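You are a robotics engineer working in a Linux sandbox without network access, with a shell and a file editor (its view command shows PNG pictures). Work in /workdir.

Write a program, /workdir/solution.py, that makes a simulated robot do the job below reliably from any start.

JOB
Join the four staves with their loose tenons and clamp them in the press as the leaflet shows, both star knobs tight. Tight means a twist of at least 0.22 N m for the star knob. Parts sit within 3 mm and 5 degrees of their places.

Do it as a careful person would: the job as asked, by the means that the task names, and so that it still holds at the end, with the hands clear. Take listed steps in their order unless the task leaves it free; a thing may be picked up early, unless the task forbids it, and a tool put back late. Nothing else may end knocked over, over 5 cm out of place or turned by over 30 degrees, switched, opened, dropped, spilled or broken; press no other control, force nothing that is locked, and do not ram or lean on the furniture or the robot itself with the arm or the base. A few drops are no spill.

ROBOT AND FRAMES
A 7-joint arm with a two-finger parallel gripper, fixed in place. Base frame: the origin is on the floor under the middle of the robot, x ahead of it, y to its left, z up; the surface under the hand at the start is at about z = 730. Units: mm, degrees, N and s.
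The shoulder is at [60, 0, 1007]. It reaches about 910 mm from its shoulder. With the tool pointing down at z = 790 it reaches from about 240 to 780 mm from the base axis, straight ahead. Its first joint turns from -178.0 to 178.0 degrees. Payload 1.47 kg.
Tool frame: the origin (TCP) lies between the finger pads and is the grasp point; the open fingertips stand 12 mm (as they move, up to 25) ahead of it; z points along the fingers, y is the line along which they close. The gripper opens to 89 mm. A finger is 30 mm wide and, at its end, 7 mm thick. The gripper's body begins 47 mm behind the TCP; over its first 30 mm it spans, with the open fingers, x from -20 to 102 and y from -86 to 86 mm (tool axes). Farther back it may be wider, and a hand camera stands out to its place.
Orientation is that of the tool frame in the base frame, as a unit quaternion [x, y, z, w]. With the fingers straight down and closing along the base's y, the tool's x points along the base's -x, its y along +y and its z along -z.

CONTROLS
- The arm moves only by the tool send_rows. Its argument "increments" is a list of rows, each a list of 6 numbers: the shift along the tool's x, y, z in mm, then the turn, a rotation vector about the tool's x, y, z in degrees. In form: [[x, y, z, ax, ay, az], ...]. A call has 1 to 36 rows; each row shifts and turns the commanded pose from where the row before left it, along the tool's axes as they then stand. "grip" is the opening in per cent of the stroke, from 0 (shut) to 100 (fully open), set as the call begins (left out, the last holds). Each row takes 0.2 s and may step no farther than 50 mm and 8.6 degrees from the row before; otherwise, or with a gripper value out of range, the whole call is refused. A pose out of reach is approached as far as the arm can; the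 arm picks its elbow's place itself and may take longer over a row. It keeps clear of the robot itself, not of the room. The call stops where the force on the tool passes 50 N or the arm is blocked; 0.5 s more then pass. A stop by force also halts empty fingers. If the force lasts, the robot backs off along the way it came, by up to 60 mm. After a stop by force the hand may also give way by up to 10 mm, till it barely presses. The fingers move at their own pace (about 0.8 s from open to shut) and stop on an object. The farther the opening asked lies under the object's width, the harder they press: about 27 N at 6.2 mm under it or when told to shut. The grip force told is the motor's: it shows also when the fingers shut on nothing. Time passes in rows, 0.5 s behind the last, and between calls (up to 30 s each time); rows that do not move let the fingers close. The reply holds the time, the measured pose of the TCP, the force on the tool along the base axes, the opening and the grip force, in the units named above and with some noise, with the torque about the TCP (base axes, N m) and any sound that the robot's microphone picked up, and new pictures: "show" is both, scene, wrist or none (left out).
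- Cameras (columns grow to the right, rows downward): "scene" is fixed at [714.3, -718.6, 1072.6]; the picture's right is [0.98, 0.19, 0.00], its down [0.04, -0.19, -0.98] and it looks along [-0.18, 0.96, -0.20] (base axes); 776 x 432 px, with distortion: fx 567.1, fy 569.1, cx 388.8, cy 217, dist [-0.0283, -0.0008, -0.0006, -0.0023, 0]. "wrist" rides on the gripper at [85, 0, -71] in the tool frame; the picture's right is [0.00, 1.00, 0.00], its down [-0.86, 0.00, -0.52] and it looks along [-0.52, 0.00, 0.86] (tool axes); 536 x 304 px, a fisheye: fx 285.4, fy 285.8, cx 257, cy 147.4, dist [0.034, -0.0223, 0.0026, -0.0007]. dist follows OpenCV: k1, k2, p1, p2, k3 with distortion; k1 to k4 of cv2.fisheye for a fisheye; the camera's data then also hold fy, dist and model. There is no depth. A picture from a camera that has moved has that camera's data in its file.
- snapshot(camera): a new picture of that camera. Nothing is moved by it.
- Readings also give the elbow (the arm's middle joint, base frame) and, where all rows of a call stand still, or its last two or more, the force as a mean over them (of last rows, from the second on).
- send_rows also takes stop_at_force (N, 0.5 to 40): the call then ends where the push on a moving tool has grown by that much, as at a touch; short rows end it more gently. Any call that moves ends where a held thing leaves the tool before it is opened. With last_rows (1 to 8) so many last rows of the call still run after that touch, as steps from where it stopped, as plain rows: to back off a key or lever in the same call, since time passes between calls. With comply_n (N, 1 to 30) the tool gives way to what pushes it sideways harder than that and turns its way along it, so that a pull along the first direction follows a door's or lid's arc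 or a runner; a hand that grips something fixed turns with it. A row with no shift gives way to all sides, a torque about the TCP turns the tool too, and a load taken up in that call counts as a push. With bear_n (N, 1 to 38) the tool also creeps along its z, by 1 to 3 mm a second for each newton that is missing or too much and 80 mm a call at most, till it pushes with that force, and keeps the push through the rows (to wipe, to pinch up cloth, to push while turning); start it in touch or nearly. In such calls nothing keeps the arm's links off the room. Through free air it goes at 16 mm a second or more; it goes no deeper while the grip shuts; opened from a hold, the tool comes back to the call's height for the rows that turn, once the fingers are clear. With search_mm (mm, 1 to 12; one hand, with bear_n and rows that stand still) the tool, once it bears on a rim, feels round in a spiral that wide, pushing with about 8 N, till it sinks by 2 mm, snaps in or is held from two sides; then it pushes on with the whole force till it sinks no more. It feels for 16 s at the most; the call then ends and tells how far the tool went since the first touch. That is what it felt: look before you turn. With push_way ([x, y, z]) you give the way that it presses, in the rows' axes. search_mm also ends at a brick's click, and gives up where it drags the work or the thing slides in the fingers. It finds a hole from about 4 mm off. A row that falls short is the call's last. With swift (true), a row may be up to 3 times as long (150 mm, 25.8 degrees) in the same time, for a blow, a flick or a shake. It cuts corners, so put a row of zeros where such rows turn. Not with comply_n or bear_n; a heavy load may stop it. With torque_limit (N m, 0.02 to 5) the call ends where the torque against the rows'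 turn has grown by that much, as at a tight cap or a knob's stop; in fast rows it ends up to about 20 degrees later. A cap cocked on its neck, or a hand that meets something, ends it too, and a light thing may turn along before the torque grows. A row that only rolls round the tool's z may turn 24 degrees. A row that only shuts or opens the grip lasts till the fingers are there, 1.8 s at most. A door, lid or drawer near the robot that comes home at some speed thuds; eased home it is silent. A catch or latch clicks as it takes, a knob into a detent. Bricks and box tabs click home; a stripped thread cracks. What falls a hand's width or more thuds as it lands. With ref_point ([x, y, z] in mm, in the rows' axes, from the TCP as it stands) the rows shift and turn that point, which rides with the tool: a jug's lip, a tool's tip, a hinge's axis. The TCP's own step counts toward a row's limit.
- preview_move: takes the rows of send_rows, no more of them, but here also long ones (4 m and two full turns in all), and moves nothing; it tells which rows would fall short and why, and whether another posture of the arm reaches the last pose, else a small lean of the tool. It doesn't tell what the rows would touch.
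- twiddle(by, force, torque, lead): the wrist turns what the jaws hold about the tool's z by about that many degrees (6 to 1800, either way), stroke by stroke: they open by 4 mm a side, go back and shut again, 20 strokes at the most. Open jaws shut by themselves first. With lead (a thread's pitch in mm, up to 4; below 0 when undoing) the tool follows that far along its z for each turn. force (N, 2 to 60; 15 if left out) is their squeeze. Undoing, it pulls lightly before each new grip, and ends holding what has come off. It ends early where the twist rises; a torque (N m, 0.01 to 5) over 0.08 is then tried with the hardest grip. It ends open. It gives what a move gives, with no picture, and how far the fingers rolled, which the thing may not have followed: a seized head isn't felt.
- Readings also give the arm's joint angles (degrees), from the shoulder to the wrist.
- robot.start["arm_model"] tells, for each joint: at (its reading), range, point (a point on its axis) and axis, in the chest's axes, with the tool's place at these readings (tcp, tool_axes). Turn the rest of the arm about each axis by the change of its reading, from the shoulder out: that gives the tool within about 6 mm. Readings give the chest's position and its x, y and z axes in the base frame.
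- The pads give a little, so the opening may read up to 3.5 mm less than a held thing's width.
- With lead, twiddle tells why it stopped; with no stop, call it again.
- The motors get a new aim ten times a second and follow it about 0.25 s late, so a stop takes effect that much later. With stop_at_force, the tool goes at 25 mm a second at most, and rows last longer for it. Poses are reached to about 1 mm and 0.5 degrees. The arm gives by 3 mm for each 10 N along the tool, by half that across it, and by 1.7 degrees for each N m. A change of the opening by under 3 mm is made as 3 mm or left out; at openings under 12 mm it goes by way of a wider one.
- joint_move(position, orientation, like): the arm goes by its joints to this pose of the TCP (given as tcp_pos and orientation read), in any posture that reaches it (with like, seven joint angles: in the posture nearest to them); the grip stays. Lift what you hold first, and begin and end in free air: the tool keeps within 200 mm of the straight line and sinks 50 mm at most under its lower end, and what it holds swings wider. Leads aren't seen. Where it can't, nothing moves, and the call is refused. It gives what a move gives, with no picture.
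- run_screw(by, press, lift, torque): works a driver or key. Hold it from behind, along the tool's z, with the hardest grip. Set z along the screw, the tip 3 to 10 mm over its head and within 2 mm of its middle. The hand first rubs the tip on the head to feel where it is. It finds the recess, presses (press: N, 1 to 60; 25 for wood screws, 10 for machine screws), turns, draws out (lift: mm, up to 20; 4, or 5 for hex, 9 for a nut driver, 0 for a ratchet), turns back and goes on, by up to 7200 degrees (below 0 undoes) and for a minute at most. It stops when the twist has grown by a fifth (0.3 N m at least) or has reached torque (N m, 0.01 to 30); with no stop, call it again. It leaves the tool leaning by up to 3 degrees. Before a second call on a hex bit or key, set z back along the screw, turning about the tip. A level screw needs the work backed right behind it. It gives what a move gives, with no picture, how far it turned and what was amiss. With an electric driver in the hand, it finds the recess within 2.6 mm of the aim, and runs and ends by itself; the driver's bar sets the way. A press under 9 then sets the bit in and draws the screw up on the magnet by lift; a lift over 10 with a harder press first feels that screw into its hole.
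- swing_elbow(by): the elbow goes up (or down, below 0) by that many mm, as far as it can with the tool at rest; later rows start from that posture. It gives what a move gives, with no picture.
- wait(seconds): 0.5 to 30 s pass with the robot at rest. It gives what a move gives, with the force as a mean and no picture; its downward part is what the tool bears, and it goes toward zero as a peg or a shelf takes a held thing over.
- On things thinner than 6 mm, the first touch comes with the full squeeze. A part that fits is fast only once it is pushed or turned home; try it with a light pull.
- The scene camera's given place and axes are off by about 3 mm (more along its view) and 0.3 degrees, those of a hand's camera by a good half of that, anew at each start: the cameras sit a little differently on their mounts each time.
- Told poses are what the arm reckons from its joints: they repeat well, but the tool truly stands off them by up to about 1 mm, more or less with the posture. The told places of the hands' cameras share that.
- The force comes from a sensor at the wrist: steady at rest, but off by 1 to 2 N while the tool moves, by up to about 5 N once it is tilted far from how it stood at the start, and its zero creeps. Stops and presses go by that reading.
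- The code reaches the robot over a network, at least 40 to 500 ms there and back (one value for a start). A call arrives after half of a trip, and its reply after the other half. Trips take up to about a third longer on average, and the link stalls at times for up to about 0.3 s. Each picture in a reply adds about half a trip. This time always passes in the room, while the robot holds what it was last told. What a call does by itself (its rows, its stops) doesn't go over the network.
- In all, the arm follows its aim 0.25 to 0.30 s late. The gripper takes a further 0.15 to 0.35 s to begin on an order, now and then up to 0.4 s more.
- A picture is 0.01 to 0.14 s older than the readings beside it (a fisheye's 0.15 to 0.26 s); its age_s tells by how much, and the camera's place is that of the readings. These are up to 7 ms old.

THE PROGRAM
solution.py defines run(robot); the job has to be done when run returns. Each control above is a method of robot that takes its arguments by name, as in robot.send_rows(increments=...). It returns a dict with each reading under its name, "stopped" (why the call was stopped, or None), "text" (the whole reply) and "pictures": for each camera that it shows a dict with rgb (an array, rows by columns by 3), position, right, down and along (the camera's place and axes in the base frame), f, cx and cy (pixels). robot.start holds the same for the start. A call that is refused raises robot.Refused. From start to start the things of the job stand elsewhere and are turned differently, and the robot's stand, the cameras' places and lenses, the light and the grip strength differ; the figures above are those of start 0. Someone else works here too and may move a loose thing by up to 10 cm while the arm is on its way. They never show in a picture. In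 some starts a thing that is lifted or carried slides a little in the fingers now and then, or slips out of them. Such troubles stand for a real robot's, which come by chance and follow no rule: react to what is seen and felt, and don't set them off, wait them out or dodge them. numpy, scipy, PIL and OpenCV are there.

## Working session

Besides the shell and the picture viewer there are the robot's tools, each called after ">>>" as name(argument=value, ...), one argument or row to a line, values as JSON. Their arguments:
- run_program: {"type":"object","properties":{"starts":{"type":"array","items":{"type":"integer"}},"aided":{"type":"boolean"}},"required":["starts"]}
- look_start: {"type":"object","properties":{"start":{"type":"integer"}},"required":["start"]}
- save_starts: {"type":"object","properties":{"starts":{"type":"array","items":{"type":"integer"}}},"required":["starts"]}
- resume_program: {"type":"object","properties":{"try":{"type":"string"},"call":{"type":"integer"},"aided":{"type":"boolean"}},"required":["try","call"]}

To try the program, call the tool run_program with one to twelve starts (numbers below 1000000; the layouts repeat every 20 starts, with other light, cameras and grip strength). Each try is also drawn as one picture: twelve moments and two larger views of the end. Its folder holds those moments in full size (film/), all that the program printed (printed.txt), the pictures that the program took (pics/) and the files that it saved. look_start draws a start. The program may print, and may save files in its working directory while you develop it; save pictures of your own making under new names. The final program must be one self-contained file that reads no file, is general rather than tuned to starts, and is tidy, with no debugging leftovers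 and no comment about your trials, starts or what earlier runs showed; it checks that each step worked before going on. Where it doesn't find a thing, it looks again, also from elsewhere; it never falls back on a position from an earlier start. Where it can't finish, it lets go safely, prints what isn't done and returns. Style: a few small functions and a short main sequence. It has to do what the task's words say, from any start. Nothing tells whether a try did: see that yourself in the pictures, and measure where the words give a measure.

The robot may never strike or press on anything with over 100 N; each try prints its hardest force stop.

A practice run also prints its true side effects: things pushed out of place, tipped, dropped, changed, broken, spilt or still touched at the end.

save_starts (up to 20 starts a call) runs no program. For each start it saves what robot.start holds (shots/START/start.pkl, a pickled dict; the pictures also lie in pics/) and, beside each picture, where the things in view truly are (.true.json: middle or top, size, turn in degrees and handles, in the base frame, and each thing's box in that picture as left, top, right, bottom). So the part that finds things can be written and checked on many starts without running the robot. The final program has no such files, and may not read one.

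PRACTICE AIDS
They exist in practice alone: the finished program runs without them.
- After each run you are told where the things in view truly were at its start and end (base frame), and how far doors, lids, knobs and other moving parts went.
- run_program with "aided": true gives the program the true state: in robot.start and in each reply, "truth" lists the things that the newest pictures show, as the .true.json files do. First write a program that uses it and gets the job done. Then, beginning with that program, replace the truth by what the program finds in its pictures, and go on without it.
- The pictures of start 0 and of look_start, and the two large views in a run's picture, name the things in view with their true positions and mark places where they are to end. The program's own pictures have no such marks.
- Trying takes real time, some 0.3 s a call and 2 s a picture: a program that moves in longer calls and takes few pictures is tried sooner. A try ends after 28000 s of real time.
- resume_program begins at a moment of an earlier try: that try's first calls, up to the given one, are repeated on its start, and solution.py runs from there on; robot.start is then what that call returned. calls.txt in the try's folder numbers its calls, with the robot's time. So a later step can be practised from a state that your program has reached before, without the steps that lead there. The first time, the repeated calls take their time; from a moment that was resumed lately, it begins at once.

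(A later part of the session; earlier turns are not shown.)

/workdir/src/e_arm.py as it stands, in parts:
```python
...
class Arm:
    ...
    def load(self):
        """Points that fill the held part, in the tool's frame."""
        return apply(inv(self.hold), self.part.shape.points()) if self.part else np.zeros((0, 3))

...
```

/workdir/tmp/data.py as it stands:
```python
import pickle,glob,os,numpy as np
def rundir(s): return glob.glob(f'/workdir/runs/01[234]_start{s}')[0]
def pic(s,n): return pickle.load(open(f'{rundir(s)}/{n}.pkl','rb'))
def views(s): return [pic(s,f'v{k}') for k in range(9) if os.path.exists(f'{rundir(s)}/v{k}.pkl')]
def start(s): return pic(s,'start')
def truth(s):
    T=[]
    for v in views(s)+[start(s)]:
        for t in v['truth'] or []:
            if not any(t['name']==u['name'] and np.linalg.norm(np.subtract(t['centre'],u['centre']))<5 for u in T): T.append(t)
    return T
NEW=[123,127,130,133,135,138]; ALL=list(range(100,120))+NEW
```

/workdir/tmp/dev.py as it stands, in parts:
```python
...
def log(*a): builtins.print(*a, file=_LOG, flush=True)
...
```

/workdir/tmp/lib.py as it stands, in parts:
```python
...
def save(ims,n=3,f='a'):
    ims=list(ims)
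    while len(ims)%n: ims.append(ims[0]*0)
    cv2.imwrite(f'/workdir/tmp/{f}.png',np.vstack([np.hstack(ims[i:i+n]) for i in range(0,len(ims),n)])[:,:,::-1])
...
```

View /workdir/runs/015_start17/film.png

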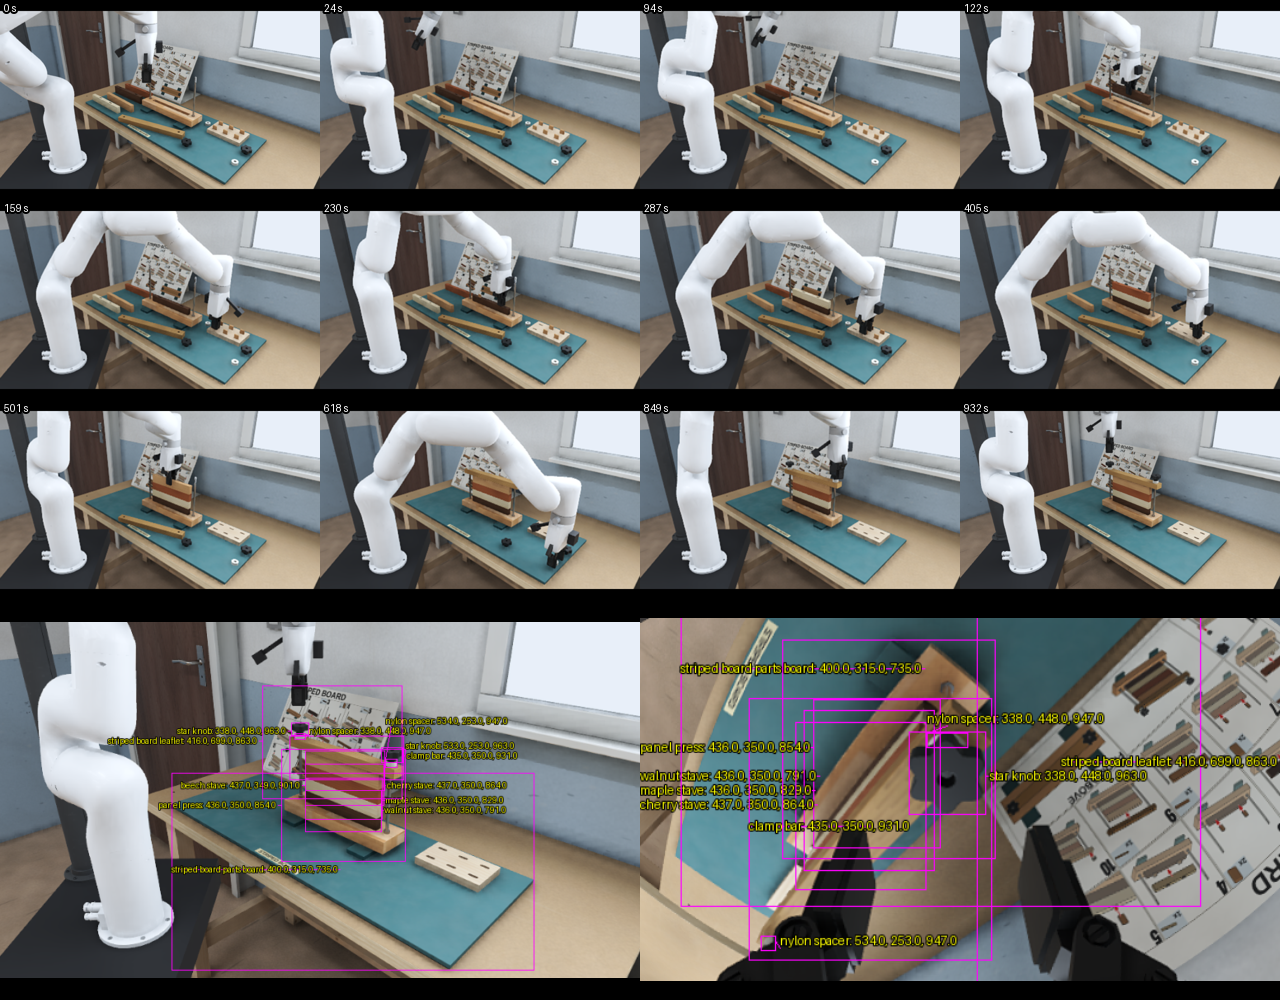

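```bash
cd /workdir; cat > tmp/lg.sh <<'E'
#!/bin/bash
# lg.sh RUN from to : short log
awk -v a=${2:-0} -v b=${3:-99999} '{ if ($1+0>0) n=$1+0; if (n>=a && n<=b) print }' /workdir/runs/$1/log.txt | grep -v ' snap$' | grep -v ' join ' | grep -v ' wait ' | sed -e 's/np.float64(\([0-9]*\)[.0-9]*)/\1/g' -e 's/mean force.*//' -e 's/ (0.0s)//' -e "s/'//g" -e 's/stopped in row \([0-9]*\): \(.\{28\}\).*/STOP\1 \2/' -e 's/ J3 [-0-9.]*//' -e 's/d(local)/d/' -e 's/  */ /g' -e 's/\[ /[/g' -e 's/, / /g'
E
chmod +x tmp/lg.sh; tmp/lg.sh 015_start17 86 440 | grep -E 'STOP|snap|refit: (ten|map|che|bee|bar|spa|kno|press)|====|lower|PRINT|bear' | cut -c1-170
```

```text
refit: tenon met 0.51 [617.7 184.1 775.3] y-43.5 t0.0 moved [1.6 0.3 -0. 1.5] T[616.0 185.0 760.0] y-45.0 t0 d[-1.9 -0.5 -0.3]
 96 snap tenon T[420.0 238.0 1040.0] y-45.0 t1 d[2.1 -0.1 0.4]
refit: press met 0.73 [435.5 350.1 782. ] y-45.0 t0.0 moved [-0.2 0.3 0. -0.1] T[435.0 350.0 854.0] y-45.0 t0 d[-0.3 -0.5 93. ]
> lower tenon tool goal [386. 399.7 839.7] @call 96
 99 send17 {stop_at_force: 8} t173 [386.5 399.7 854.6] e[0.5 -0. 18.9] F[-0.4 -0.5 -0.3] M[0.04 -0.04 0.01] op5.9 J7 96.6 STOP14 the force on the tool change
 100 send3 {bear_n: 12 search_mm: 4} t181 [386.3 396.7 839.1] e[-0.2 -3. -15.5] F[0.5 0.2 1.4] M[0.01 0.03 0.01] op5.9 J7 97.4 STOP3 it sank and bears again or 
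refit: tenon met 0.65 [387.5 398.5 827. ] y135.8 t0.0 moved [-1.8 -0.2 -0. 0.8] T[386.0 399.0 812.0] y-45.0 t0 d[1.4 0.7 -0. ]
==== Step(part=tenon on=walnut x=70 z=15 lead=15) @call 106
refit: tenon met 0.41 [650.3 220.1 775.4] y-48.3 t0.0 moved [-0.7 0.5 0. -3.2] T[650.0 219.0 760.0] y-45.0 t0 d[0.6 -0.9 -0.4]
 124 snap tenon T[323.0 337.0 1041.0] y-45.0 t1 d[-0. 0.5 0.7]
refit: press met 0.72 [435.4 349.7 782. ] y-45.0 t0.0 moved [0.2 -0.4 -0. 0.1] T[435.0 350.0 854.0] y-45.0 t0 d[-0.5 -0.1 93. ]
> lower tenon tool goal [485. 300.2 840.1] @call 124
 127 send18 {stop_at_force: 8} t222 [485.9 301.6 854.7] e[0.9 1.4 18.6] F[-0.7 -0.6 4.0] M[0.09 0.01 0.01] op5.9 J7 -99.0 STOP15 the force on the tool change
 128 send3 {bear_n: 12 search_mm: 4} t230 [482.4 301.2 839.1] e[-3.5 -0.4 -15.6] F[0.7 -0.5 1.3] M[0.04 -0.03 0.01] op5.9 J7 -97.9 STOP3 it sank and bears again or 
refit: tenon met 0.57 [484.4 301.6 827. ] y-44.6 t0.0 moved [-1.3 0.6 -0. 0.3] T[484.0 301.0 812.0] y-45.0 t0 d[0.2 -0.7 -0. ]
==== Step(part=maple on=walnut x=0 z=34 lead=15) @call 134
refit: maple met 0.71 [103.2 449. 774.1] y-45.1 t0.0 moved [-0.2 -0.1 0. -0.1] T[103.0 449.0 757.0] y-45.0 t0 d[-0.1 -0.2 -0.1]
refit: maple met 0.78 [103.7 448.4 774.1] y-45.0 t0.0 moved [0.8 -0.1 0.1 0.1] T[103.0 449.0 757.0] y-45.0 t0 d[-0.9 -0.1 -0.1]
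 152 snap maple T[321.0 337.0 1042.0] y-45.0 t0 d[-1.3 0. 0.1]
refit: press met 0.70 [435.3 349.7 782.1] y-45.0 t0.0 moved [-0. -0.1 0. -0. ] T[435.0 350.0 854.0] y-45.0 t0 d[-0.4 0. 92.9]
> lower maple tool goal [435.4 349.6 849.8] @call 152
refit: maple met 0.77 [436.3 350.5 846. ] y-45.0 t0.0 moved [0.1 1.3 -0. -0. ] T[435.0 351.0 829.0] y-45.0 t0 d[-1.2 -0.6 -0. ]
==== Step(part=tenon on=maple x=-45 z=15 lead=15) @call 160
refit: tenon met 0.35 [651.8 151.8 775.6] y-49.2 t0.0 moved [-1. 0.4 -0. -3.3] T[652.0 150.0 760.0] y-46.0 t0 d[1.5 -1. -0.6]
 178 snap tenon T[323.0 335.0 1041.0] y-45.0 t1 d[0.9 0.2 0.7]
refit: press met 0.72 [435.2 350. 782.1] y-44.9 t0.0 moved [-0.3 0.2 -0. 0. ] T[435.0 350.0 854.0] y-45.0 t0 d[-0.1 -0.2 92.9]
> lower tenon tool goal [403.4 381.8 873.9] @call 178
refit: tenon met 0.40 [404.6 381.6 861.1] y134.6 t0.0 moved [-1. -0.6 -0. -0.5] T[404.0 383.0 846.0] y135.0 t0 d[1.4 -0.6 -0.1]
==== Step(part=tenon on=maple x=45 z=15 lead=15) @call 186
refit: tenon met 0.41 [686.9 185.5 775.7] y-49.3 t0.0 moved [-0.9 0.4 -0. -3.4] T[687.0 184.0 760.0] y-46.0 t0 d[1.2 -0.9 -0.7]
 204 snap tenon T[323.0 336.0 1040.0] y-45.0 t1 d[0.1 0.7 -0. ]
refit: press met 0.70 [435.3 349.8 782.1] y-45.0 t0.0 moved [0.2 -0.1 0. -0. ] T[435.0 350.0 854.0] y-45.0 t0 d[-0.3 -0.1 92.9]
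> lower tenon tool goal [466.9 318.2 874.1] @call 204
refit: tenon met 0.45 [469. 318.5 861.1] y-45.7 t0.0 moved [1. 1.6 0. -0.7] T[468.0 319.0 846.0] y-45.0 t0 d[-1.1 -0.3 -0.1]
==== Step(part=cherry on=maple x=0 z=36 lead=15) @call 212
refit: cherry met 0.80 [262.7 607.7 776.1] y-44.9 t0.1 moved [0.8 -0. 0. 0.1] T[262.0 608.0 758.0] y-45.0 t0 d[-0.7 -0.3 -0.1]
refit: cherry met 0.83 [262.5 608. 776.1] y-44.9 t0.1 moved [-0.3 0.1 0. -0.1] T[262.0 608.0 758.0] y-45.0 t0 d[-0.3 -0.4 -0.1]
 230 snap cherry T[324.0 335.0 1059.0] y-45.0 t8 d[-0.2 0.3 0.7]
refit: press met 0.74 [435.2 349.8 782.1] y-45.0 t0.0 moved [-0.1 -0.1 0. -0. ] T[435.0 350.0 854.0] y-45.0 t0 d[-0.2 0. 92.9]
> lower cherry tool goal [436.1 348.9 886.4] @call 230
 233 send17 {stop_at_force: 8} t384 [436.5 350.1 886.6] e[0.4 1.2 4.2] F[-0.2 -0.3 0.4] M[0.07 0.05 0.01] op18.0 J7 -100.5 STOP17 the force on the tool change
refit: cherry met 0.73 [436. 351.4 882.1] y-44.8 t0.0 moved [-0.5 1.7 -0. 0.2] T[435.0 351.0 864.0] y-45.0 t0 d[-0.4 -1. -0.1]
==== Step(part=tenon on=cherry x=-80 z=15 lead=15) @call 238
refit: tenon met 0.34 [688.1 115.3 775.9] y-43.2 t0.0 moved [1.1 -0.5 0. 3.6] T[687.0 116.0 760.0] y-47.0 t0 d[-1.3 -0.2 -0.9]
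 256 snap tenon T[319.0 339.0 1041.0] y-45.0 t8 d[-1.4 -0. -0.7]
refit: press met 0.66 [435.1 350.2 782.1] y-44.9 t0.0 moved [-0.4 0.2 0. 0. ] T[435.0 350.0 854.0] y-45.0 t0 d[0.1 -0.2 92.9]
> lower tenon tool goal [377.5 407.7 911.4] @call 256
refit: tenon met 0.42 [379.1 407.5 897.1] y-45.6 t0.0 moved [-0.1 0.9 -0. -0.6] T[378.0 408.0 882.0] y-45.0 t0 d[-1.1 -0.4 -0.1]
==== Step(part=tenon on=cherry x=80 z=15 lead=15) @call 264
refit: tenon met 0.52 [722.1 150.7 776. ] y-48.4 t0.0 moved [-1.3 0.4 -0. -1.7] T[722.0 149.0 760.0] y-47.0 t0 d[1.2 -1.2 -1. ]
 282 snap tenon T[323.0 335.0 1040.0] y-45.0 t1 d[1.1 -0.2 -0.2]
refit: press met 0.63 [434.7 350.6 782.1] y-44.9 t0.0 moved [-0.5 0. 0. 0.1] T[435.0 350.0 854.0] y-45.0 t0 d[0.6 -0.3 92.9]
> lower tenon tool goal [491.1 294.5 909.5] @call 282
refit: tenon met 0.42 [493.2 294.9 897.1] y-44.8 t0.0 moved [0.7 1.8 -0. 0.1] T[493.0 294.0 882.0] y-45.0 t0 d[0.5 -0.8 -0.1]
==== Step(part=beech on=cherry x=0 z=38 lead=15) @call 290
refit: beech met 0.73 [174.8 460.9 778.2] y131.9 t0.0 moved [-0.1 0. 0. -0.1] T[174.0 461.0 759.0] y132.0 t0 d[0.7 0.5 -0.2]
refit: beech met 0.77 [175.3 460.7 778.3] y131.9 t0.0 moved [-0.4 -0.3 0. 0. ] T[174.0 461.0 759.0] y132.0 t0 d[1.1 0.8 -0.3]
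 308 snap beech T[421.0 238.0 1044.0] y135.0 t1 d[0.5 -0.1 0.2]
refit: press met 0.67 [435.6 350.1 782.2] y-45.1 t0.0 moved [1. 0.2 0. -0.2] T[435.0 350.0 854.0] y-45.0 t0 d[-0.4 -0.4 92.8]
> lower beech tool goal [435.6 350. 923.6] @call 308
refit: beech met 0.53 [437.6 349.8 920.2] y-45.2 t0.0 moved [1.6 1.2 0. -0.1] T[437.0 350.0 901.0] y-45.0 t0 d[-0.6 -0.3 -0.2]
==== Step(part=bar on=press x=0 z=160 lead=47) @call 316
refit: bar met 0.86 [340.9 224.3 761.5] y-28.7 t0.1 moved [0. 0. 0. -0.] T[340.0 224.0 751.0] y-29.0 t0 d[-0.7 -0.7 0.5]
refit: bar met 0.82 [341.2 223.6 761.5] y-28.6 t0.1 moved [0.6 -0.5 -0. 0. ] T[340.0 224.0 751.0] y-29.0 t0 d[-1.3 -0.2 0.5]
 334 snap bar T[322.0 337.0 1037.0] y-45.0 t0 d[-1.2 0.5 0.8]
refit: press met 0.60 [436.7 351.2 782.2] y-44.8 t0.0 moved [0.1 1.6 0. 0.3] T[435.0 350.0 854.0] y-45.0 t0 d[-0.4 -2. 92.8]
> lower bar tool goal [437. 350.9 949.5] @call 334
 337 send18 {stop_at_force: 8} t534 [437.3 350.7 995.0] e[0.3 -0.2 49.5] F[-0.6 -0.1 -0.2] M[-0.1 0.03 0.12] op31.9 J7 -92.6 STOP7 the force on the tool change
 338 send3 {bear_n: 12 search_mm: 4} t537 [435.3 350.0 981.1] e[-2. -0.7 -13.9] F[-0.2 0.6 -1.4] M[0.0 0.08 -0.03] op31.9 J7 -90.0 STOP3 it sank and bears again or 
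PRINT the bar did not go in; trying again
 343 snap bar T[323.0 338.0 1038.0] y-45.0 t3 d[-1. 0.5 1.7]
refit: press met 0.61 [436.5 351. 782.2] y-44.7 t0.0 moved [-0. -0.3 -0. 0. ] T[435.0 350.0 854.0] y-45.0 t0 d[-0.4 -1.8 92.8]
> lower bar tool goal [436.8 350.7 949.5] @call 343
 346 send18 {stop_at_force: 8} t550 [437.1 350.6 981.5] e[0.3 -0.1 36. ] F[0.2 0.3 -0.3] M[-0.26 -0.18 0.02] op31.9 J7 -91.9 STOP10 the force on the tool change
 347 send3 {bear_n: 12 search_mm: 4} t556 [437.1 348.9 948.0] e[0. -1.7 -33.5] F[0.8 -0.6 0.3] M[-0.06 0.02 0.0] op31.9 J7 -97.0 STOP3 it sank and bears again or 
refit: bar met 0.50 [435.3 351.4 942.1] y-45.0 t0.0 moved [-1.2 -0.5 -0. -0.3] T[434.0 351.0 931.0] y-45.0 t0 d[-0.6 -1.2 -0.1]
==== Step(part=spacer on=press x=-138 z=170 lead=25) @call 353
refit: spacer met 0.80 [601.6 250.5 749.9] y-41.9 t0.0 moved [-0.1 -0.5 0.1 1.6] T[601.0 250.0 745.0] y65.0 t0 d[-0.1 -0.8 0.1]
refit: spacer met 0.67 [602.2 250.1 749.9] y-45.2 t0.0 moved [0.8 0. 0. 0.2] T[601.0 250.0 745.0] y65.0 t0 d[-0.8 -0.9 0.1]
 371 snap spacer T[328.0 333.0 1034.0] y63.0 t20 d[-1.2 0.3 0.5]
refit: press met 0.63 [435.2 349.9 782.2] y-44.9 t0.0 moved [-0.2 -1.7 -0. -0.2] T[435.0 350.0 854.0] y-45.0 t0 d[-0.2 -0.1 92.8]
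> lower spacer tool goal [339.2 445.8 973.5] @call 371
 374 send18 {stop_at_force: 8} t594 [339.4 446.1 996.9] e[0.2 0.3 27.4] F[-0.1 -0.8 -0.1] M[-0.02 0.01 0.0] op22.9 J7 -93.3 STOP13 the force on the tool change
 375 send3 {bear_n: 12 search_mm: 4} t598 [339.5 445.5 973.2] e[0.1 -0.6 -23.7] F[0.1 -0.7 1.4] M[0.05 0.03 0.0] op22.9 J7 -95.1 STOP3 it sank and bears again or 
refit: spacer met 0.60 [337.6 448. 952.2] y-45.2 t0.0 moved [-0.3 0.5 0. -0.3] T[337.0 448.0 947.0] y64.0 t0 d[-0.4 -0.5 -0.2]
==== Step(part=spacer on=press x=138 z=170 lead=25) @call 380
refit: spacer met 0.80 [644.9 -15.7 749.9] y-44.8 t0.0 moved [-0.1 -0.4 0. 0.3] T[644.0 -16.0 745.0] y-42.0 t0 d[-0.4 -0.8 0.1]
refit: spacer met 0.64 [644.6 -16.2 749.9] y-44.9 t0.0 moved [0.2 -0.5 0. -0.4] T[644.0 -16.0 745.0] y-42.0 t0 d[-0.6 -0.2 0.1]
 398 snap spacer T[322.0 336.0 1031.0] y-42.0 t0 d[-0.4 0.1 1.3]
refit: press met 0.58 [435.3 349.8 782.1] y-45.0 t0.0 moved [0.2 -0. -0. -0.1] T[435.0 350.0 854.0] y-45.0 t0 d[-0.4 -0.1 92.9]
> lower spacer tool goal [533. 252. 969.8] @call 398
refit: spacer met 0.63 [534.1 253. 952.2] y-44.6 t0.0 moved [0.2 1.4 0.1 0.5] T[533.0 253.0 947.0] y-43.0 t0 d[-0.7 -0.8 -0.2]
==== Step(part=knob on=press x=-138 z=201 lead=7) @call 405
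refit: knob met 0.70 [486.8 93.7 762.7] y-25.1 t0.0 moved [-0.2 -0.2 -0.1 -0.2] T[486.0 93.0 752.0] y35.0 t0 d[-0.5 -1. 0.8]
refit: knob met 0.64 [487.6 93.6 762.6] y-24.8 t0.0 moved [0.8 0.2 -0.1 0.3] T[486.0 93.0 752.0] y35.0 t0 d[-1.2 -1.2 0.9]
 423 snap knob T[322.0 337.0 1038.0] y15.0 t0 d[-1.7 0.5 1.5]
refit: press met 0.60 [435.4 350.1 782.1] y-44.9 t0.0 moved [-0.2 0.3 -0. 0.1] T[435.0 350.0 854.0] y-45.0 t0 d[-0.2 -0.3 92.9]
> lower knob tool goal [337.6 447.6 992.9] @call 423
 426 send18 {stop_at_force: 8} t672 [338.0 446.7 991.4] e[0.4 -0.9 2.5] F[0.7 -0.2 0.4] M[0.01 0.11 0.02] op37.2 J7 -76.0 STOP18 the force on the tool change
refit: knob met 0.54 [338.6 447.7 983.1] y-45.2 t0.0 moved [0.5 0.8 -0.1 -0.3] T[337.0 448.0 971.0] y15.0 t0 d[-1.3 -1. -0.6]
==== Step(part=knob on=press x=138 z=201 lead=7) @call 430
refit: knob met 0.62 [703.5 41.6 762.9] y-39.5 t0.0 moved [-0.3 -0.6 -0. -0.9] T[703.0 41.0 752.0] y140.0 t0 d[-0. -0.7 0.6]
refit: knob met 0.66 [703.4 40.9 762.7] y-40.2 t0.0 moved [0.3 -0.6 -0.1 -0.4] T[703.0 41.0 752.0] y140.0 t0 d[-0.4 -0.1 0.8]
```

```bash
cd /workdir; tmp/lg.sh 015_start17 440 560 | grep -vE 'grip' | cut -c1-170 | head -75; tail -5 runs/015_start17/printed.txt; ls runs/015_start17 | grep -v pkl
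```

```text
refit: knob met 0.66 [703.4 40.9 762.7] y-40.2 t0.0 moved [0.3 -0.6 -0.1 -0.4] T[703.0 41.0 752.0] y140.0 t0 d[-0.4 -0.1 0.8]
 441 send3 t690 [703.3 40.9 810.8] e[-0.1 0. -1. ] F[0.6 0.0 -0.1] M[0.0 0.1 0.0] op59.2 J7 -75.7 
 442 send10 {stop_at_force: 8} t693 [703.4 40.8 771.7] e[0. -0.1 -0.1] F[0.5 0.0 -0.1] M[-0.01 0.08 0.02] op59.2 J7 -75.6 
 444 send4 t696 [703.3 40.9 791.9] e[-0.2 0.2 -0.1] F[0.4 -0.2 -0.3] M[0.04 0.08 0.01] op37.2 J7 -75.6 
 445 send9 t698 [704.1 41.2 1057.7] e[0.8 0.3 0.4] F[0.6 -0.2 -0.3] M[0.04 0.11 0.01] op37.2 J7 -75.6 
 448 snap knob T[322.0 336.0 1037.0] y-165.0 t1 d[-0.2 0.3 0.5]
refit: press met 0.60 [435.5 350. 782.1] y-44.9 t0.0 moved [0.2 0. -0. -0. ] T[435.0 350.0 854.0] y-45.0 t0 d[-0.4 -0.4 92.9]
> lower knob tool goal [533.3 252.4 992.4] @call 448
 450 send4 t705 [533.5 252.1 1052.6] e[0.2 -0.3 0.2] F[0.5 -0.2 -0.3] M[0.01 0.1 0.02] op37.2 J7 -107.0 
 451 send17 {stop_at_force: 8} t709 [532.3 252.4 990.8] e[-1. 0. 2.4] F[-0.2 -0.2 0.8] M[-0.03 0.1 0.03] op37.2 J7 -106.8 STOP17 the force on the tool change
 453 send4 t712 [532.2 252.3 1080.8] e[-0.1 -0.2 -0.1] F[0.3 -0.2 -0.2] M[0.03 0.07 0.0] op51.1 J7 -106.8 
refit: knob met 0.58 [533.5 252.5 983.1] y-44.7 t0.0 moved [0.1 0.2 -0.1 0.2] T[533.0 253.0 971.0] y-165.0 t0 d[-0.7 -0. -0.6]
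> tighten @call 455
refit: press met 0.62 [435.6 349.8 782.1] y-45.0 t0.0 moved [0.1 -0.1 -0. -0. ] T[435.0 350.0 854.0] y-45.0 t0 d[-0.6 -0.3 92.9]
refit: knob met 0.57 [338.4 447.7 983. ] y-45.5 t0.0 moved [0.1 0.5 -0.1 -0.5] T[337.0 448.0 971.0] y15.0 t0 d[-1.2 -0.7 -0.5]
 463 send3 t723 [338.6 447.7 1031.2] e[0.2 0. -0.9] F[0.8 0.2 0.0] M[-0.04 0.14 0.01] op59.2 J7 -135.5 
 464 send10 {stop_at_force: 8} t725 [338.9 448.0 991.6] e[0.5 0.3 -0.5] F[0.6 0.0 -0.2] M[0.0 0.1 0.01] op59.2 J7 -135.4 
 466 send17 {torque_limit: 0.35} t731 [337.7 449.1 991.0] e[-0.7 1.4 -1.1] F[-0.6 2.1 2.3] M[0.0 0.11 0.02] op37.5 J7 161.1 
 468 send17 t737 [338.1 447.9 991.0] e[-0.3 0.2 -1.1] F[0.5 -0.2 0.3] M[0.03 0.09 0.0] op55.5 J7 -135.6 
 470 send17 {torque_limit: 0.35} t743 [337.7 448.5 990.3] e[-0.7 0.8 -1.8] F[-0.9 0.5 3.4] M[-0.02 0.14 0.04] op37.2 J7 160.9 
 472 send17 t748 [338.5 447.8 989.5] e[0.1 0.1 -2.6] F[0.3 -0.5 0.4] M[0.07 0.07 0.0] op55.2 J7 -135.7 
 474 send17 {torque_limit: 0.35} t753 [337.6 448.7 988.5] e[-0.8 1. -3.6] F[-0.4 1.2 3.2] M[-0.05 0.18 0.03] op37.5 J7 161.2 
 476 send17 t758 [338.2 448.2 987.8] e[-0.2 0.5 -4.3] F[0.7 0.0 0.2] M[0.0 0.12 0.0] op55.2 J7 -135.8 
 478 send17 {torque_limit: 0.35} t764 [337.6 448.4 987.1] e[-0.8 0.7 -5. ] F[-0.4 0.8 3.6] M[-0.09 0.15 0.03] op37.5 J7 161.1 
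 480 send17 t770 [338.5 447.7 986.3] e[0.1 0. -5.8] F[1.0 0.0 0.2] M[0.0 0.16 0.0] op55.5 J7 -135.9 
 482 send17 {torque_limit: 0.35} t775 [337.8 448.9 985.4] e[-0.6 1.2 -6.7] F[-0.3 1.1 3.7] M[-0.09 0.15 0.03] op37.2 J7 161.1 
 484 send17 t781 [338.7 447.5 984.6] e[0.3 -0.2 -7.5] F[0.4 -0.1 0.2] M[0.0 0.07 0.01] op56.1 J7 -135.6 
 486 send17 {torque_limit: 0.35} t786 [337.6 448.7 983.7] e[-0.8 1. -8.4] F[-0.1 1.0 3.9] M[-0.07 0.39 0.02] op37.2 J7 160.7 
 488 send17 t792 [338.4 447.6 983.4] e[0. -0.1 -8.7] F[0.6 -0.1 0.0] M[-0.01 0.11 0.0] op56.1 J7 -135.7 
 490 send17 {torque_limit: 0.35} t797 [337.9 448.8 982.5] e[-0.5 1.1 -9.6] F[-0.9 0.6 3.5] M[-0.04 0.14 0.04] op37.5 J7 160.7 
 492 send17 t802 [338.0 447.5 981.9] e[-0.4 -0.2 -10.2] F[0.5 0.2 -0.1] M[-0.03 0.1 0.0] op55.5 J7 -136.0 
 494 send17 {torque_limit: 0.35} t808 [337.1 448.0 981.1] e[-1.3 0.3 -11. ] F[-0.8 -0.6 1.3] M[0.02 0.14 -0.06] op37.2 J7 60.4 STOP12 the torque grew by the amoun
 496 send6 t811 [336.9 447.9 1049.9] e[-0.2 -0.1 -0.2] F[0.5 0.3 -0.1] M[-0.04 0.09 -0.01] op56.1 J7 60.6 
> tighten @call 496
refit: press met 0.63 [435.5 350. 782.1] y-45.0 t0.0 moved [-0.3 0.1 -0. -0. ] T[435.0 350.0 854.0] y-45.0 t0 d[-0.3 -0.4 92.9]
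refit: knob met 0.59 [533.8 252.7 983. ] y-44.4 t0.0 moved [0.4 0.7 -0.1 0.6] T[533.0 253.0 971.0] y-165.0 t0 d[-0.8 -0.3 -0.5]
 504 send3 t823 [533.9 252.5 1032.0] e[0.1 -0.2 -0.1] F[0.9 0.1 0.3] M[-0.02 0.14 0.01] op59.2 J7 -166.9 
 505 send10 {stop_at_force: 8} t826 [533.8 252.2 992.4] e[-0. -0.5 0.3] F[0.8 -0.1 0.5] M[0.01 0.13 0.0] op59.2 J7 -166.8 
 507 send17 {torque_limit: 0.35} t832 [532.8 253.7 991.6] e[-1. 1. -0.5] F[-1.8 0.0 3.8] M[0.02 0.13 0.03] op37.5 J7 129.1 
 509 send17 t838 [533.9 252.3 991.0] e[0.1 -0.4 -1.1] F[0.6 -0.2 0.0] M[0.03 0.11 0.0] op55.5 J7 -167.1 
 511 send17 {torque_limit: 0.35} t844 [533.0 254.0 989.9] e[-0.8 1.3 -2.2] F[-0.1 0.3 3.7] M[-0.01 0.28 -0.01] op37.5 J7 129.2 
 513 send17 t849 [534.2 252.8 989.5] e[0.4 0.1 -2.6] F[0.7 -0.3 -0.1] M[0.04 0.12 0.0] op55.2 J7 -166.9 
 515 send17 {torque_limit: 0.35} t854 [533.1 254.0 988.3] e[-0.7 1.3 -3.8] F[-0.9 0.3 2.8] M[0.0 0.13 0.05] op37.5 J7 129.2 
 517 send17 t860 [534.1 252.9 987.9] e[0.3 0.2 -4.2] F[1.0 -0.2 0.3] M[0.03 0.16 0.0] op56.1 J7 -166.7 
 519 send17 {torque_limit: 0.35} t866 [533.1 254.2 986.8] e[-0.7 1.5 -5.3] F[-0.5 1.6 3.3] M[-0.02 0.16 0.03] op37.5 J7 129.2 
 521 send17 t871 [533.5 252.8 986.4] e[-0.3 0.1 -5.7] F[1.0 0.0 0.2] M[-0.01 0.15 0.0] op55.5 J7 -166.6 
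 523 send17 {torque_limit: 0.35} t876 [533.0 253.3 985.4] e[-0.8 0.6 -6.7] F[-2.1 0.4 4.0] M[-0.02 0.17 0.03] op37.5 J7 129.2 
 525 send17 t882 [534.0 253.0 985.3] e[0.2 0.3 -6.8] F[0.8 -0.1 0.1] M[0.01 0.13 0.0] op56.1 J7 -166.5 
 527 send17 {torque_limit: 0.35} t888 [533.2 254.0 984.2] e[-0.6 1.3 -7.9] F[-1.4 -0.2 3.6] M[-0.04 0.17 0.04] op37.5 J7 129.5 
 529 send17 t894 [533.8 253.0 983.2] e[-0. 0.3 -8.9] F[0.8 0.0 -0.2] M[0.01 0.13 0.01] op56.1 J7 -166.8 
 531 send17 {torque_limit: 0.35} t900 [533.1 253.9 982.3] e[-0.7 1.2 -9.8] F[-0.6 0.2 3.8] M[0.01 0.21 0.07] op38.1 J7 129.0 
 533 send17 t905 [534.0 252.4 981.9] e[0.2 -0.3 -10.2] F[0.9 -0.1 0.1] M[0.01 0.14 0.0] op55.5 J7 -166.5 
 535 send17 {torque_limit: 0.35} t911 [532.8 252.8 981.7] e[-1. 0.1 -10.4] F[3.0 2.0 -0.1] M[-0.13 -0.07 -0.19] op37.5 J7 -29.8 STOP9 the torque grew by the amoun
 537 send6 t914 [533.0 252.0 1050.0] e[0.2 -0.8 -0. ] F[0.5 -0.3 0.0] M[0.03 0.08 0.0] op56.1 J7 -30.3 
> tighten @call 537
refit: press met 0.63 [435.9 350.2 782.1] y-44.9 t0.0 moved [0.2 0.4 0. 0.1] T[436.0 350.0 854.0] y-45.0 t0 d[0.2 -0.1 92.9]
refit: knob met 0.57 [339.1 447.8 975. ] y178.6 t0.3 moved [-0.5 0.1 -0. 1.8] T[338.0 448.0 963.0] y-122.0 t0 d[1.1 -0.2 -0.5]
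 545 send3 t923 [339.7 447.4 1024.2] e[0.6 -0.5 0.2] F[0.8 -0.2 0.0] M[0.03 0.14 0.0] op59.2 J7 -119.5 
 546 send9 {stop_at_force: 8} t926 [339.7 447.5 983.8] e[0.6 -0.4 -0.2] F[0.9 -0.1 0.0] M[0.01 0.15 0.01] op59.2 J7 -119.3 
 548 send14 {torque_limit: 0.35} t929 [339.7 447.6 984.1] e[0.6 -0.3 0.1] F[0.8 1.0 1.0] M[-0.42 0.17 -0.31] op37.2 J7 -116.7 STOP3 the torque grew by the amoun
 550 send6 t932 [340.0 447.6 1050.2] e[0.3 0. 0.2] F[1.0 -0.2 0.2] M[0.03 0.16 0.0] op55.2 J7 -117.2 
END
[338] the bar did not go in; trying again
calls.txt
film
film.png
log.txt
pics
printed.txt
solution.py
```

```bash
cd /workdir; tmp/lg.sh 015_start12 134 150 | cut -c1-190; grep -E '^  147 ' runs/015_start12/log.txt; echo; tmp/lg.sh 015_start1 326 346 | cut -c1-190;  grep -E '^  34[45] ' runs/015_start1/log.txt; echo; tmp/lg.sh 015_start5 200 224 | cut -c1-190; for s in 1 5 12; do grep -h 'snap .*T\[' runs/015_start$s/log.txt | awk '{print $3, $(NF-3),$(NF-2),$(NF-1),$NF}' | tr '\n' ';' | sed 's/d(local)//g'; echo; done
```

```text
refit: maple met 0.87 [329.8 178.7 771.1] y-64.0 t0.2 moved [-0. 0.6 0.1 0.2] T[328.0 178.0 757.0] y-64.0 t0 d[-0.1 -1.9 2.9]
easiest_grasp: cost 0.0 twist 0 lean 0 at [-0. 0. 2.9] open 40 (0.1s)
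 140 send6 {grip: 44} t280 [329.1 179.6 864.0] e[-0.7 0.9 -0. ] F[-0.1 0.0 -0.9] M[0.01 -0.01 -0.01] op40.0 J7 -82.6 
refit: maple met 0.53 [330.2 176.6 771.2] y-64.0 t0.2 moved [2.1 -0.6 0.1 0. ] T[328.0 178.0 757.0] y-64.0 t0 d[-2.2 -1.4 2.7]
 143 send2 t283 [330.2 177.1 813.8] e[0. 0.5 -0.3] F[-0.1 0.3 -0.8] M[-0.04 -0.02 -0.01] op40.0 J7 -83.1 
 144 send10 {stop_at_force: 8} t286 [330.0 177.4 774.5] e[-0.2 0.8 0.4] F[-0.3 0.4 -0.5] M[-0.06 -0.04 -0.01] op40.0 J7 -83.2 
 145 send1 {grip: 0.0} t288 [329.9 177.3 774.6] e[-0.3 0.7 0.5] F[-0.7 0.4 -0.2] M[0.08 0.0 0.02] op18.0 J7 -83.2 
 146 send4 t290 [329.8 178.6 795.4] e[-0.1 1.3 0.8] F[0.2 0.3 -1.3] M[-0.04 0.02 -0.01] op18.0 J7 -83.0 
 147 send9 t292 [329.1 179.7 1025.1] e[-0.7 1.1 -37.7] F[0.3 0.1 -0.6] M[-0.01 0.04 -0.01] op0.0 J7 -82.6 STOP7 the held thing left the tool
PRINT the maple slipped out of the fingers; trying again
 148 send1 {grip: 44} t294 [329.2 179.7 1025.3] e[0.1 0. 0.2] F[-0.2 0.1 -0.8] M[-0.01 -0.03 -0.01] op40.0 J7 -82.6 
 149 send6 t296 [328.9 179.5 1085.2] e[-0.3 -0.2 -0.1] F[0.1 0.2 -0.7] M[-0.01 0.02 -0.01] op40.0 J7 -82.5 
> locate maple @call 149
  147 send9  t292 [329.1, 179.7, 1025.1] e[ -0.7   1.1 -37.7] F[0.3, 0.1, -0.6] M[-0.01, 0.04, -0.01] op0.0 J3 0.3 J7 -82.6 stopped in row 7: the held thing left the tool; the commanded pose is now the measured one heard: thud stopped in row 7: the held thing left the tool; the commanded pose is now the measured one

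refit: bar met 0.79 [289.3 119.9 759.9] y-90.0 t0.4 moved [-0.5 0.2 0.1 0.2] T[291.0 121.0 751.0] y90.0 t0 d[-1. 1.7 2.1]
easiest_grasp: cost 0.0 twist 0 lean 0 at [-0. 0. 7.4] open 54 (0.1s)
 330 send6 {grip: 60} t575 [289.1 119.5 857.0] e[-0.2 -0.4 -0.3] F[-0.2 0.0 0.6] M[-0.01 -0.02 -0.01] op54.4 J7 -63.0 
refit: bar met 0.86 [290.1 115.8 760. ] y-89.8 t0.4 moved [4.1 0.8 0.2 0.2] T[291.0 121.0 751.0] y90.0 t0 d[-5.1 0.9 1.9]
 333 send3 t578 [290.0 115.9 807.5] e[-0.1 0.1 0.1] F[-0.1 0.0 0.6] M[-0.01 -0.02 -0.01] op54.4 J7 -63.7 
 334 send10 {stop_at_force: 8} t580 [290.2 115.9 768.0] e[0.1 0.1 0.6] F[-0.2 -0.1 0.7] M[0.0 -0.03 -0.01] op54.4 J7 -64.0 
 335 send1 {grip: 0.0} t583 [290.1 115.8 768.1] e[-0. 0. 0.7] F[-0.2 0.0 0.7] M[0.01 -0.04 -0.01] op32.0 J7 -63.9 
 336 send4 t584 [290.5 116.3 788.7] e[0.4 0.5 0.6] F[0.0 -0.3 -1.1] M[0.04 -0.01 0.0] op32.0 J7 -63.7 
 337 send9 t587 [290.6 116.2 1057.4] e[0.1 -0.1 1. ] F[0.0 0.0 -1.1] M[-0.01 0.0 -0.01] op32.0 J7 -63.0 
 340 snap bar T[364.0 114.0 1039.0] y90.0 t1 d[-5. 0.1 3. ]
refit: press met 0.63 [454.5 40. 781.6] y-89.6 t0.0 moved [-0.3 0.7 0. 0.2] T[455.0 40.0 854.0] y-90.0 t0 d[-0. 0.5 93.4]
> lower bar tool goal [454.5 40. 949.7] @call 340
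 342 send4 t594 [454.1 40.3 1009.9] e[-0.4 0.3 0.2] F[-0.3 -0.1 -0.9] M[0.01 -0.03 0.0] op32.0 J7 -84.1 
 343 send17 {stop_at_force: 8} t596 [454.9 39.9 994.8] e[0.4 -0.1 49.1] F[-0.8 -0.1 1.4] M[-0.03 0.01 -0.03] op32.0 J7 -84.4 STOP7 the force on the tool change
 344 send3 {bear_n: 12 search_mm: 4} t607 [457.0 36.1 980.0] e[2.1 -3.8 -14.8] F[0.2 -0.1 1.2] M[0.06 0.01 -0.01] op32.0 J7 -83.7 STOP3 it sank and bears again or 
PRINT the bar did not go in; trying again
 345 send6 t608 [457.0 36.5 1051.8] e[0. 0.4 -10.9] F[-0.4 0.3 0.2] M[-0.02 -0.05 0.0] op0.0 J7 -84.1 STOP4 the held thing left the tool
Traceback (most recent call last):
 File "solution.py" line 857 in assemble
 return install(arm things part step)
 File "solution.py" line 842 in install
 lower(arm goal step.lead)
 ~~~~~^^^^^^^^^^^^^^^^^^^^^^
 File "solution.py" line 942 in g
 log(f"> {name} {say(*a **k)} @call {_S.call}"); return f(*a **k)
 ~^^^^^^^^^
 File "solution.py" line 781 in lower
 expect((arm.pose - tool)[2 3] < (lead / 2 or 12) f"the {arm.part.name} did not go in")
 ~~~~~~^^^^^^^^^^^^^^^^^^^^^^^^^^^^^^^^^^^^^^^^^^^^^^^^^^^^^^^^^^^^^^^^^^^^^^^^^^^^^^^^^^
 File "solution.py" line 22 in expect
 raise Trouble(complaint)
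<run_path>.Trouble: the bar did not go in

During handling of the above exception another exception occurred:

Traceback (most recent call last):
 File "solution.py" line 967 in run
 try: _run0(_Proxy(robot)); log("END")
 ~~~~~^^^^^^^^^^^^^^^
 File "solution.py" line 892 in run
 assemble(arm things step)
 ~~~~~~~~^^^^^^^^^^^^^^^^^^^
 File "solution.py" line 961 in assemble
 return _assemble0(arm things step *a)
 File "solution.py" line 862 in assemble
 ascend(arm)
 ~~~~~~^^^^^
 File "solution.py" line 748 in ascend
 arm.go(*way_up(arm arm.pose arm.load()))
 ~~~~~~^^^^^^^^^^^^^^^^^^^^^^^^^^^^^^^^^^^^
 File "solution.py" line 486 in go
 self.glide(*poses **options)
 ~~~~~~~~~~^^^^^^^^^^^^^^^^^^^
 File "solution.py" line 482 in glide
 self.send(rows + [STILL] **options)
 ~~~~~~~~~^^^^^^^^^^^^^^^^^^^^^^^^^^^
 File "solution.py" line 471 in send
 self.read(self.robot.send_rows(increments=np.array(rows).tolist() **options))
 ~~~~~~~~~^^^^^^^^^^^^^^^^^^^^^^^^^^^^^^^^^^^^^^^^^^^^^^^^^^^^^^^^^^^^^^^^^^^^^
 File "solution.py" line 438 in read
 raise Trouble(f"the {name} slipped out of the fingers")
<run_path>.Trouble: the bar slipped out of the fingers

  344 send3 {'bear_n': 12, 'search_mm': 4} t607 [457.0, 36.1, 980.0] e[  2.1  -3.8 -14.8] F[0.2, -0.1, 1.2] M[0.06, 0.01, -0.01] op32.0 J3 0.3 J7 -83.7 stopped in row 3: it sank and bears again, or is held from two sides; the commanded pose is now the measured one mean force: [-0.82, -0.06, 6.15] the tool went since the first touch: [2.0, -3.6, -14.7] stopped in row 3: it sank and bears again, or is held from two sides; the commanded pose is now the measured one
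  345 send6  t608 [457.0, 36.5, 1051.8] e[  0.    0.4 -10.9] F[-0.4, 0.3, 0.2] M[-0.02, -0.05, 0.0] op0.0 J3 0.2 J7 -84.1 stopped in row 4: the held thing left the tool; the commanded pose is now the measured one stopped in row 4: the held thing left the tool; the commanded pose is now the measured one

refit: block met 0.88 [492.6 -254.7 757.6] y-89.9 t0.0 moved [0.1 0.9 0.1 -0.2] T[491.0 -255.0 749.0] y-90.0 t0 d[0.3 -1.6 -0.1]
easiest_grasp: cost 0.0 twist 0 lean 0 at [-0. 0. 12.5] open 28 (0.1s)
 202 send6 {grip: 31} t400 [516.7 -254.3 877.6] e[0.1 0.4 -0.5] F[-0.4 0.6 0.7] M[-0.08 -0.05 0.0] op28.0 J7 -119.5 
refit: tenon met 0.45 [516.8 -253.9 775.6] y-86.6 t0.0 moved [-0.8 0.2 -0. 3.3] T[515.0 -255.0 760.0] y-90.0 t0 d[1. -1.8 -0.6]
 205 send3 t403 [516.8 -253.8 827.6] e[0. 0.1 -0.5] F[-0.5 0.7 0.4] M[-0.11 -0.07 0.0] op28.0 J7 -122.2 
 206 send10 {stop_at_force: 8} t406 [516.6 -254.0 788.4] e[-0.2 -0.1 0.3] F[-0.5 0.5 0.7] M[-0.08 -0.07 0.0] op28.0 J7 -122.2 
 207 send1 {grip: 0.0} t407 [516.6 -254.1 788.5] e[-0.2 -0.2 0.4] F[-0.4 0.6 0.6] M[-0.08 -0.06 0.0] op6.0 J7 -122.6 
 208 send4 t409 [516.7 -253.8 809.2] e[0.1 0.3 0.7] F[-0.4 0.6 0.3] M[-0.08 -0.05 -0.01] op6.0 J7 -122.6 
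 209 send9 t411 [515.9 -253.7 1068.2] e[-0.8 0.1 0.3] F[-0.3 0.7 0.6] M[-0.12 -0.05 0.0] op6.0 J7 -122.6 
 212 snap tenon T[367.0 110.0 1040.0] y-90.0 t1 d[0.4 -0.2 0.3]
refit: press met 0.66 [457.6 40.4 782.5] y-89.7 t0.0 moved [0.3 0. 0. -0. ] T[455.0 40.0 854.0] y-90.0 t0 d[0.4 -2.6 92.5]
> lower tenon tool goal [457.9 -4.8 874.4] @call 212
 214 send4 t419 [457.9 -4.6 934.2] e[0. 0.2 -0.2] F[-0.3 0.8 0.5] M[-0.13 -0.04 0.0] op6.0 J7 -90.9 
 215 send17 {stop_at_force: 8} t422 [458.8 -4.2 889.1] e[0.9 0.6 18.7] F[-0.7 0.5 1.2] M[-0.09 -0.04 0.0] op6.0 J7 -90.8 STOP14 the force on the tool change
 216 send3 {bear_n: 12 search_mm: 4} t430 [455.0 -2.3 873.5] e[-3.8 1.9 -15.6] F[-0.7 0.4 1.6] M[-0.1 -0.02 0.0] op6.0 J7 -90.6 STOP3 it sank and bears again or 
 217 send1 {grip: 22} t431 [455.2 -2.3 873.5] e[0.2 0. 4. ] F[-0.2 0.4 0.6] M[-0.06 -0.02 0.0] op20.0 J7 -90.7 
 218 send4 t433 [456.0 -2.6 967.1] e[0.8 -0.3 3.6] F[-0.3 0.8 0.6] M[-0.11 -0.04 0.0] op20.0 J7 -90.5 
 219 send2 t434 [455.3 -1.7 963.5] e[0.1 0.6 0. ] F[-0.4 0.6 0.8] M[-0.09 -0.05 0.0] op20.0 J7 -90.4 
refit: tenon met 0.20 [457.6 -5. 861.5] y-88.9 t0.0 moved [0.4 -0.3 0. 0.8] T[454.0 -3.0 846.0] y-90.0 t0 d[-2. -3.5 -0.5]
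 222 send6 t438 [455.0 -1.3 1049.8] e[-0.4 0.4 -0.2] F[-0.4 0.8 0.5] M[-0.13 -0.05 0.0] op20.0 J7 -90.3 
PRINT the tenon does not sit in its place; trying again
 223 send1 {grip: 31} t440 [455.0 -1.3 1049.7] e[-0.4 0.4 -0.3] F[-0.3 0.8 0.6] M[-0.13 -0.04 0.0] op28.0 J7 -90.3 
> locate tenon @call 223
walnut t0 [0.7 0.2 0.2];tenon t0 [1.7 0.4 1.1];tenon [ 0.4 0.2 -0.1];maple [-1.3 1.1 1. ];tenon t1 [-0.2 0.6 1.6];tenon t1 [0.3 0.3 0.5];cherry [-1.6 -0.1 0. ];tenon t0 [-0.6 0.6 0.9];tenon t2 [0.4 0.3 0.7];beech t1 [-0.5 -0.2 0.9];bar [-5. 0.1 3. ];
walnut t1 [-0.3 0.1 0.9];tenon t0 [0.6 0.2 0.5];tenon [ 0.8 -0.3 0.9];maple t0 [-0.5 0. 0.4];tenon t0 [1.2 0.1 0.3];tenon [ 0.4 -0.2 0.3];
walnut t1 [-0.5 -0.3 1.6];tenon [ 1.9 0.6 -0.5];tenon [ 1.2 -0.8 1.3];
```

```bash
cd /workdir
cd tmp; cat > v1.py <<'E'
from lib import *
def snap(run,n): return pickle.load(open(f'/workdir/runs/{run}/s{n:04d}.pkl','rb'))
ims=[]
for run,n in [('015_start17',334),('015_start17',371),('015_start5',212),('015_start5',221),('015_start12',152),('015_start17',88)]:
    c=snap(run,n); ims.append(cv2.resize((255*(c['rgb']/255)**.8).astype(np.uint8),None,fx=1.4,fy=1.4,interpolation=cv2.INTER_CUBIC))
save(ims,2)
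E
python v1.py
```

```text
(no output)
```

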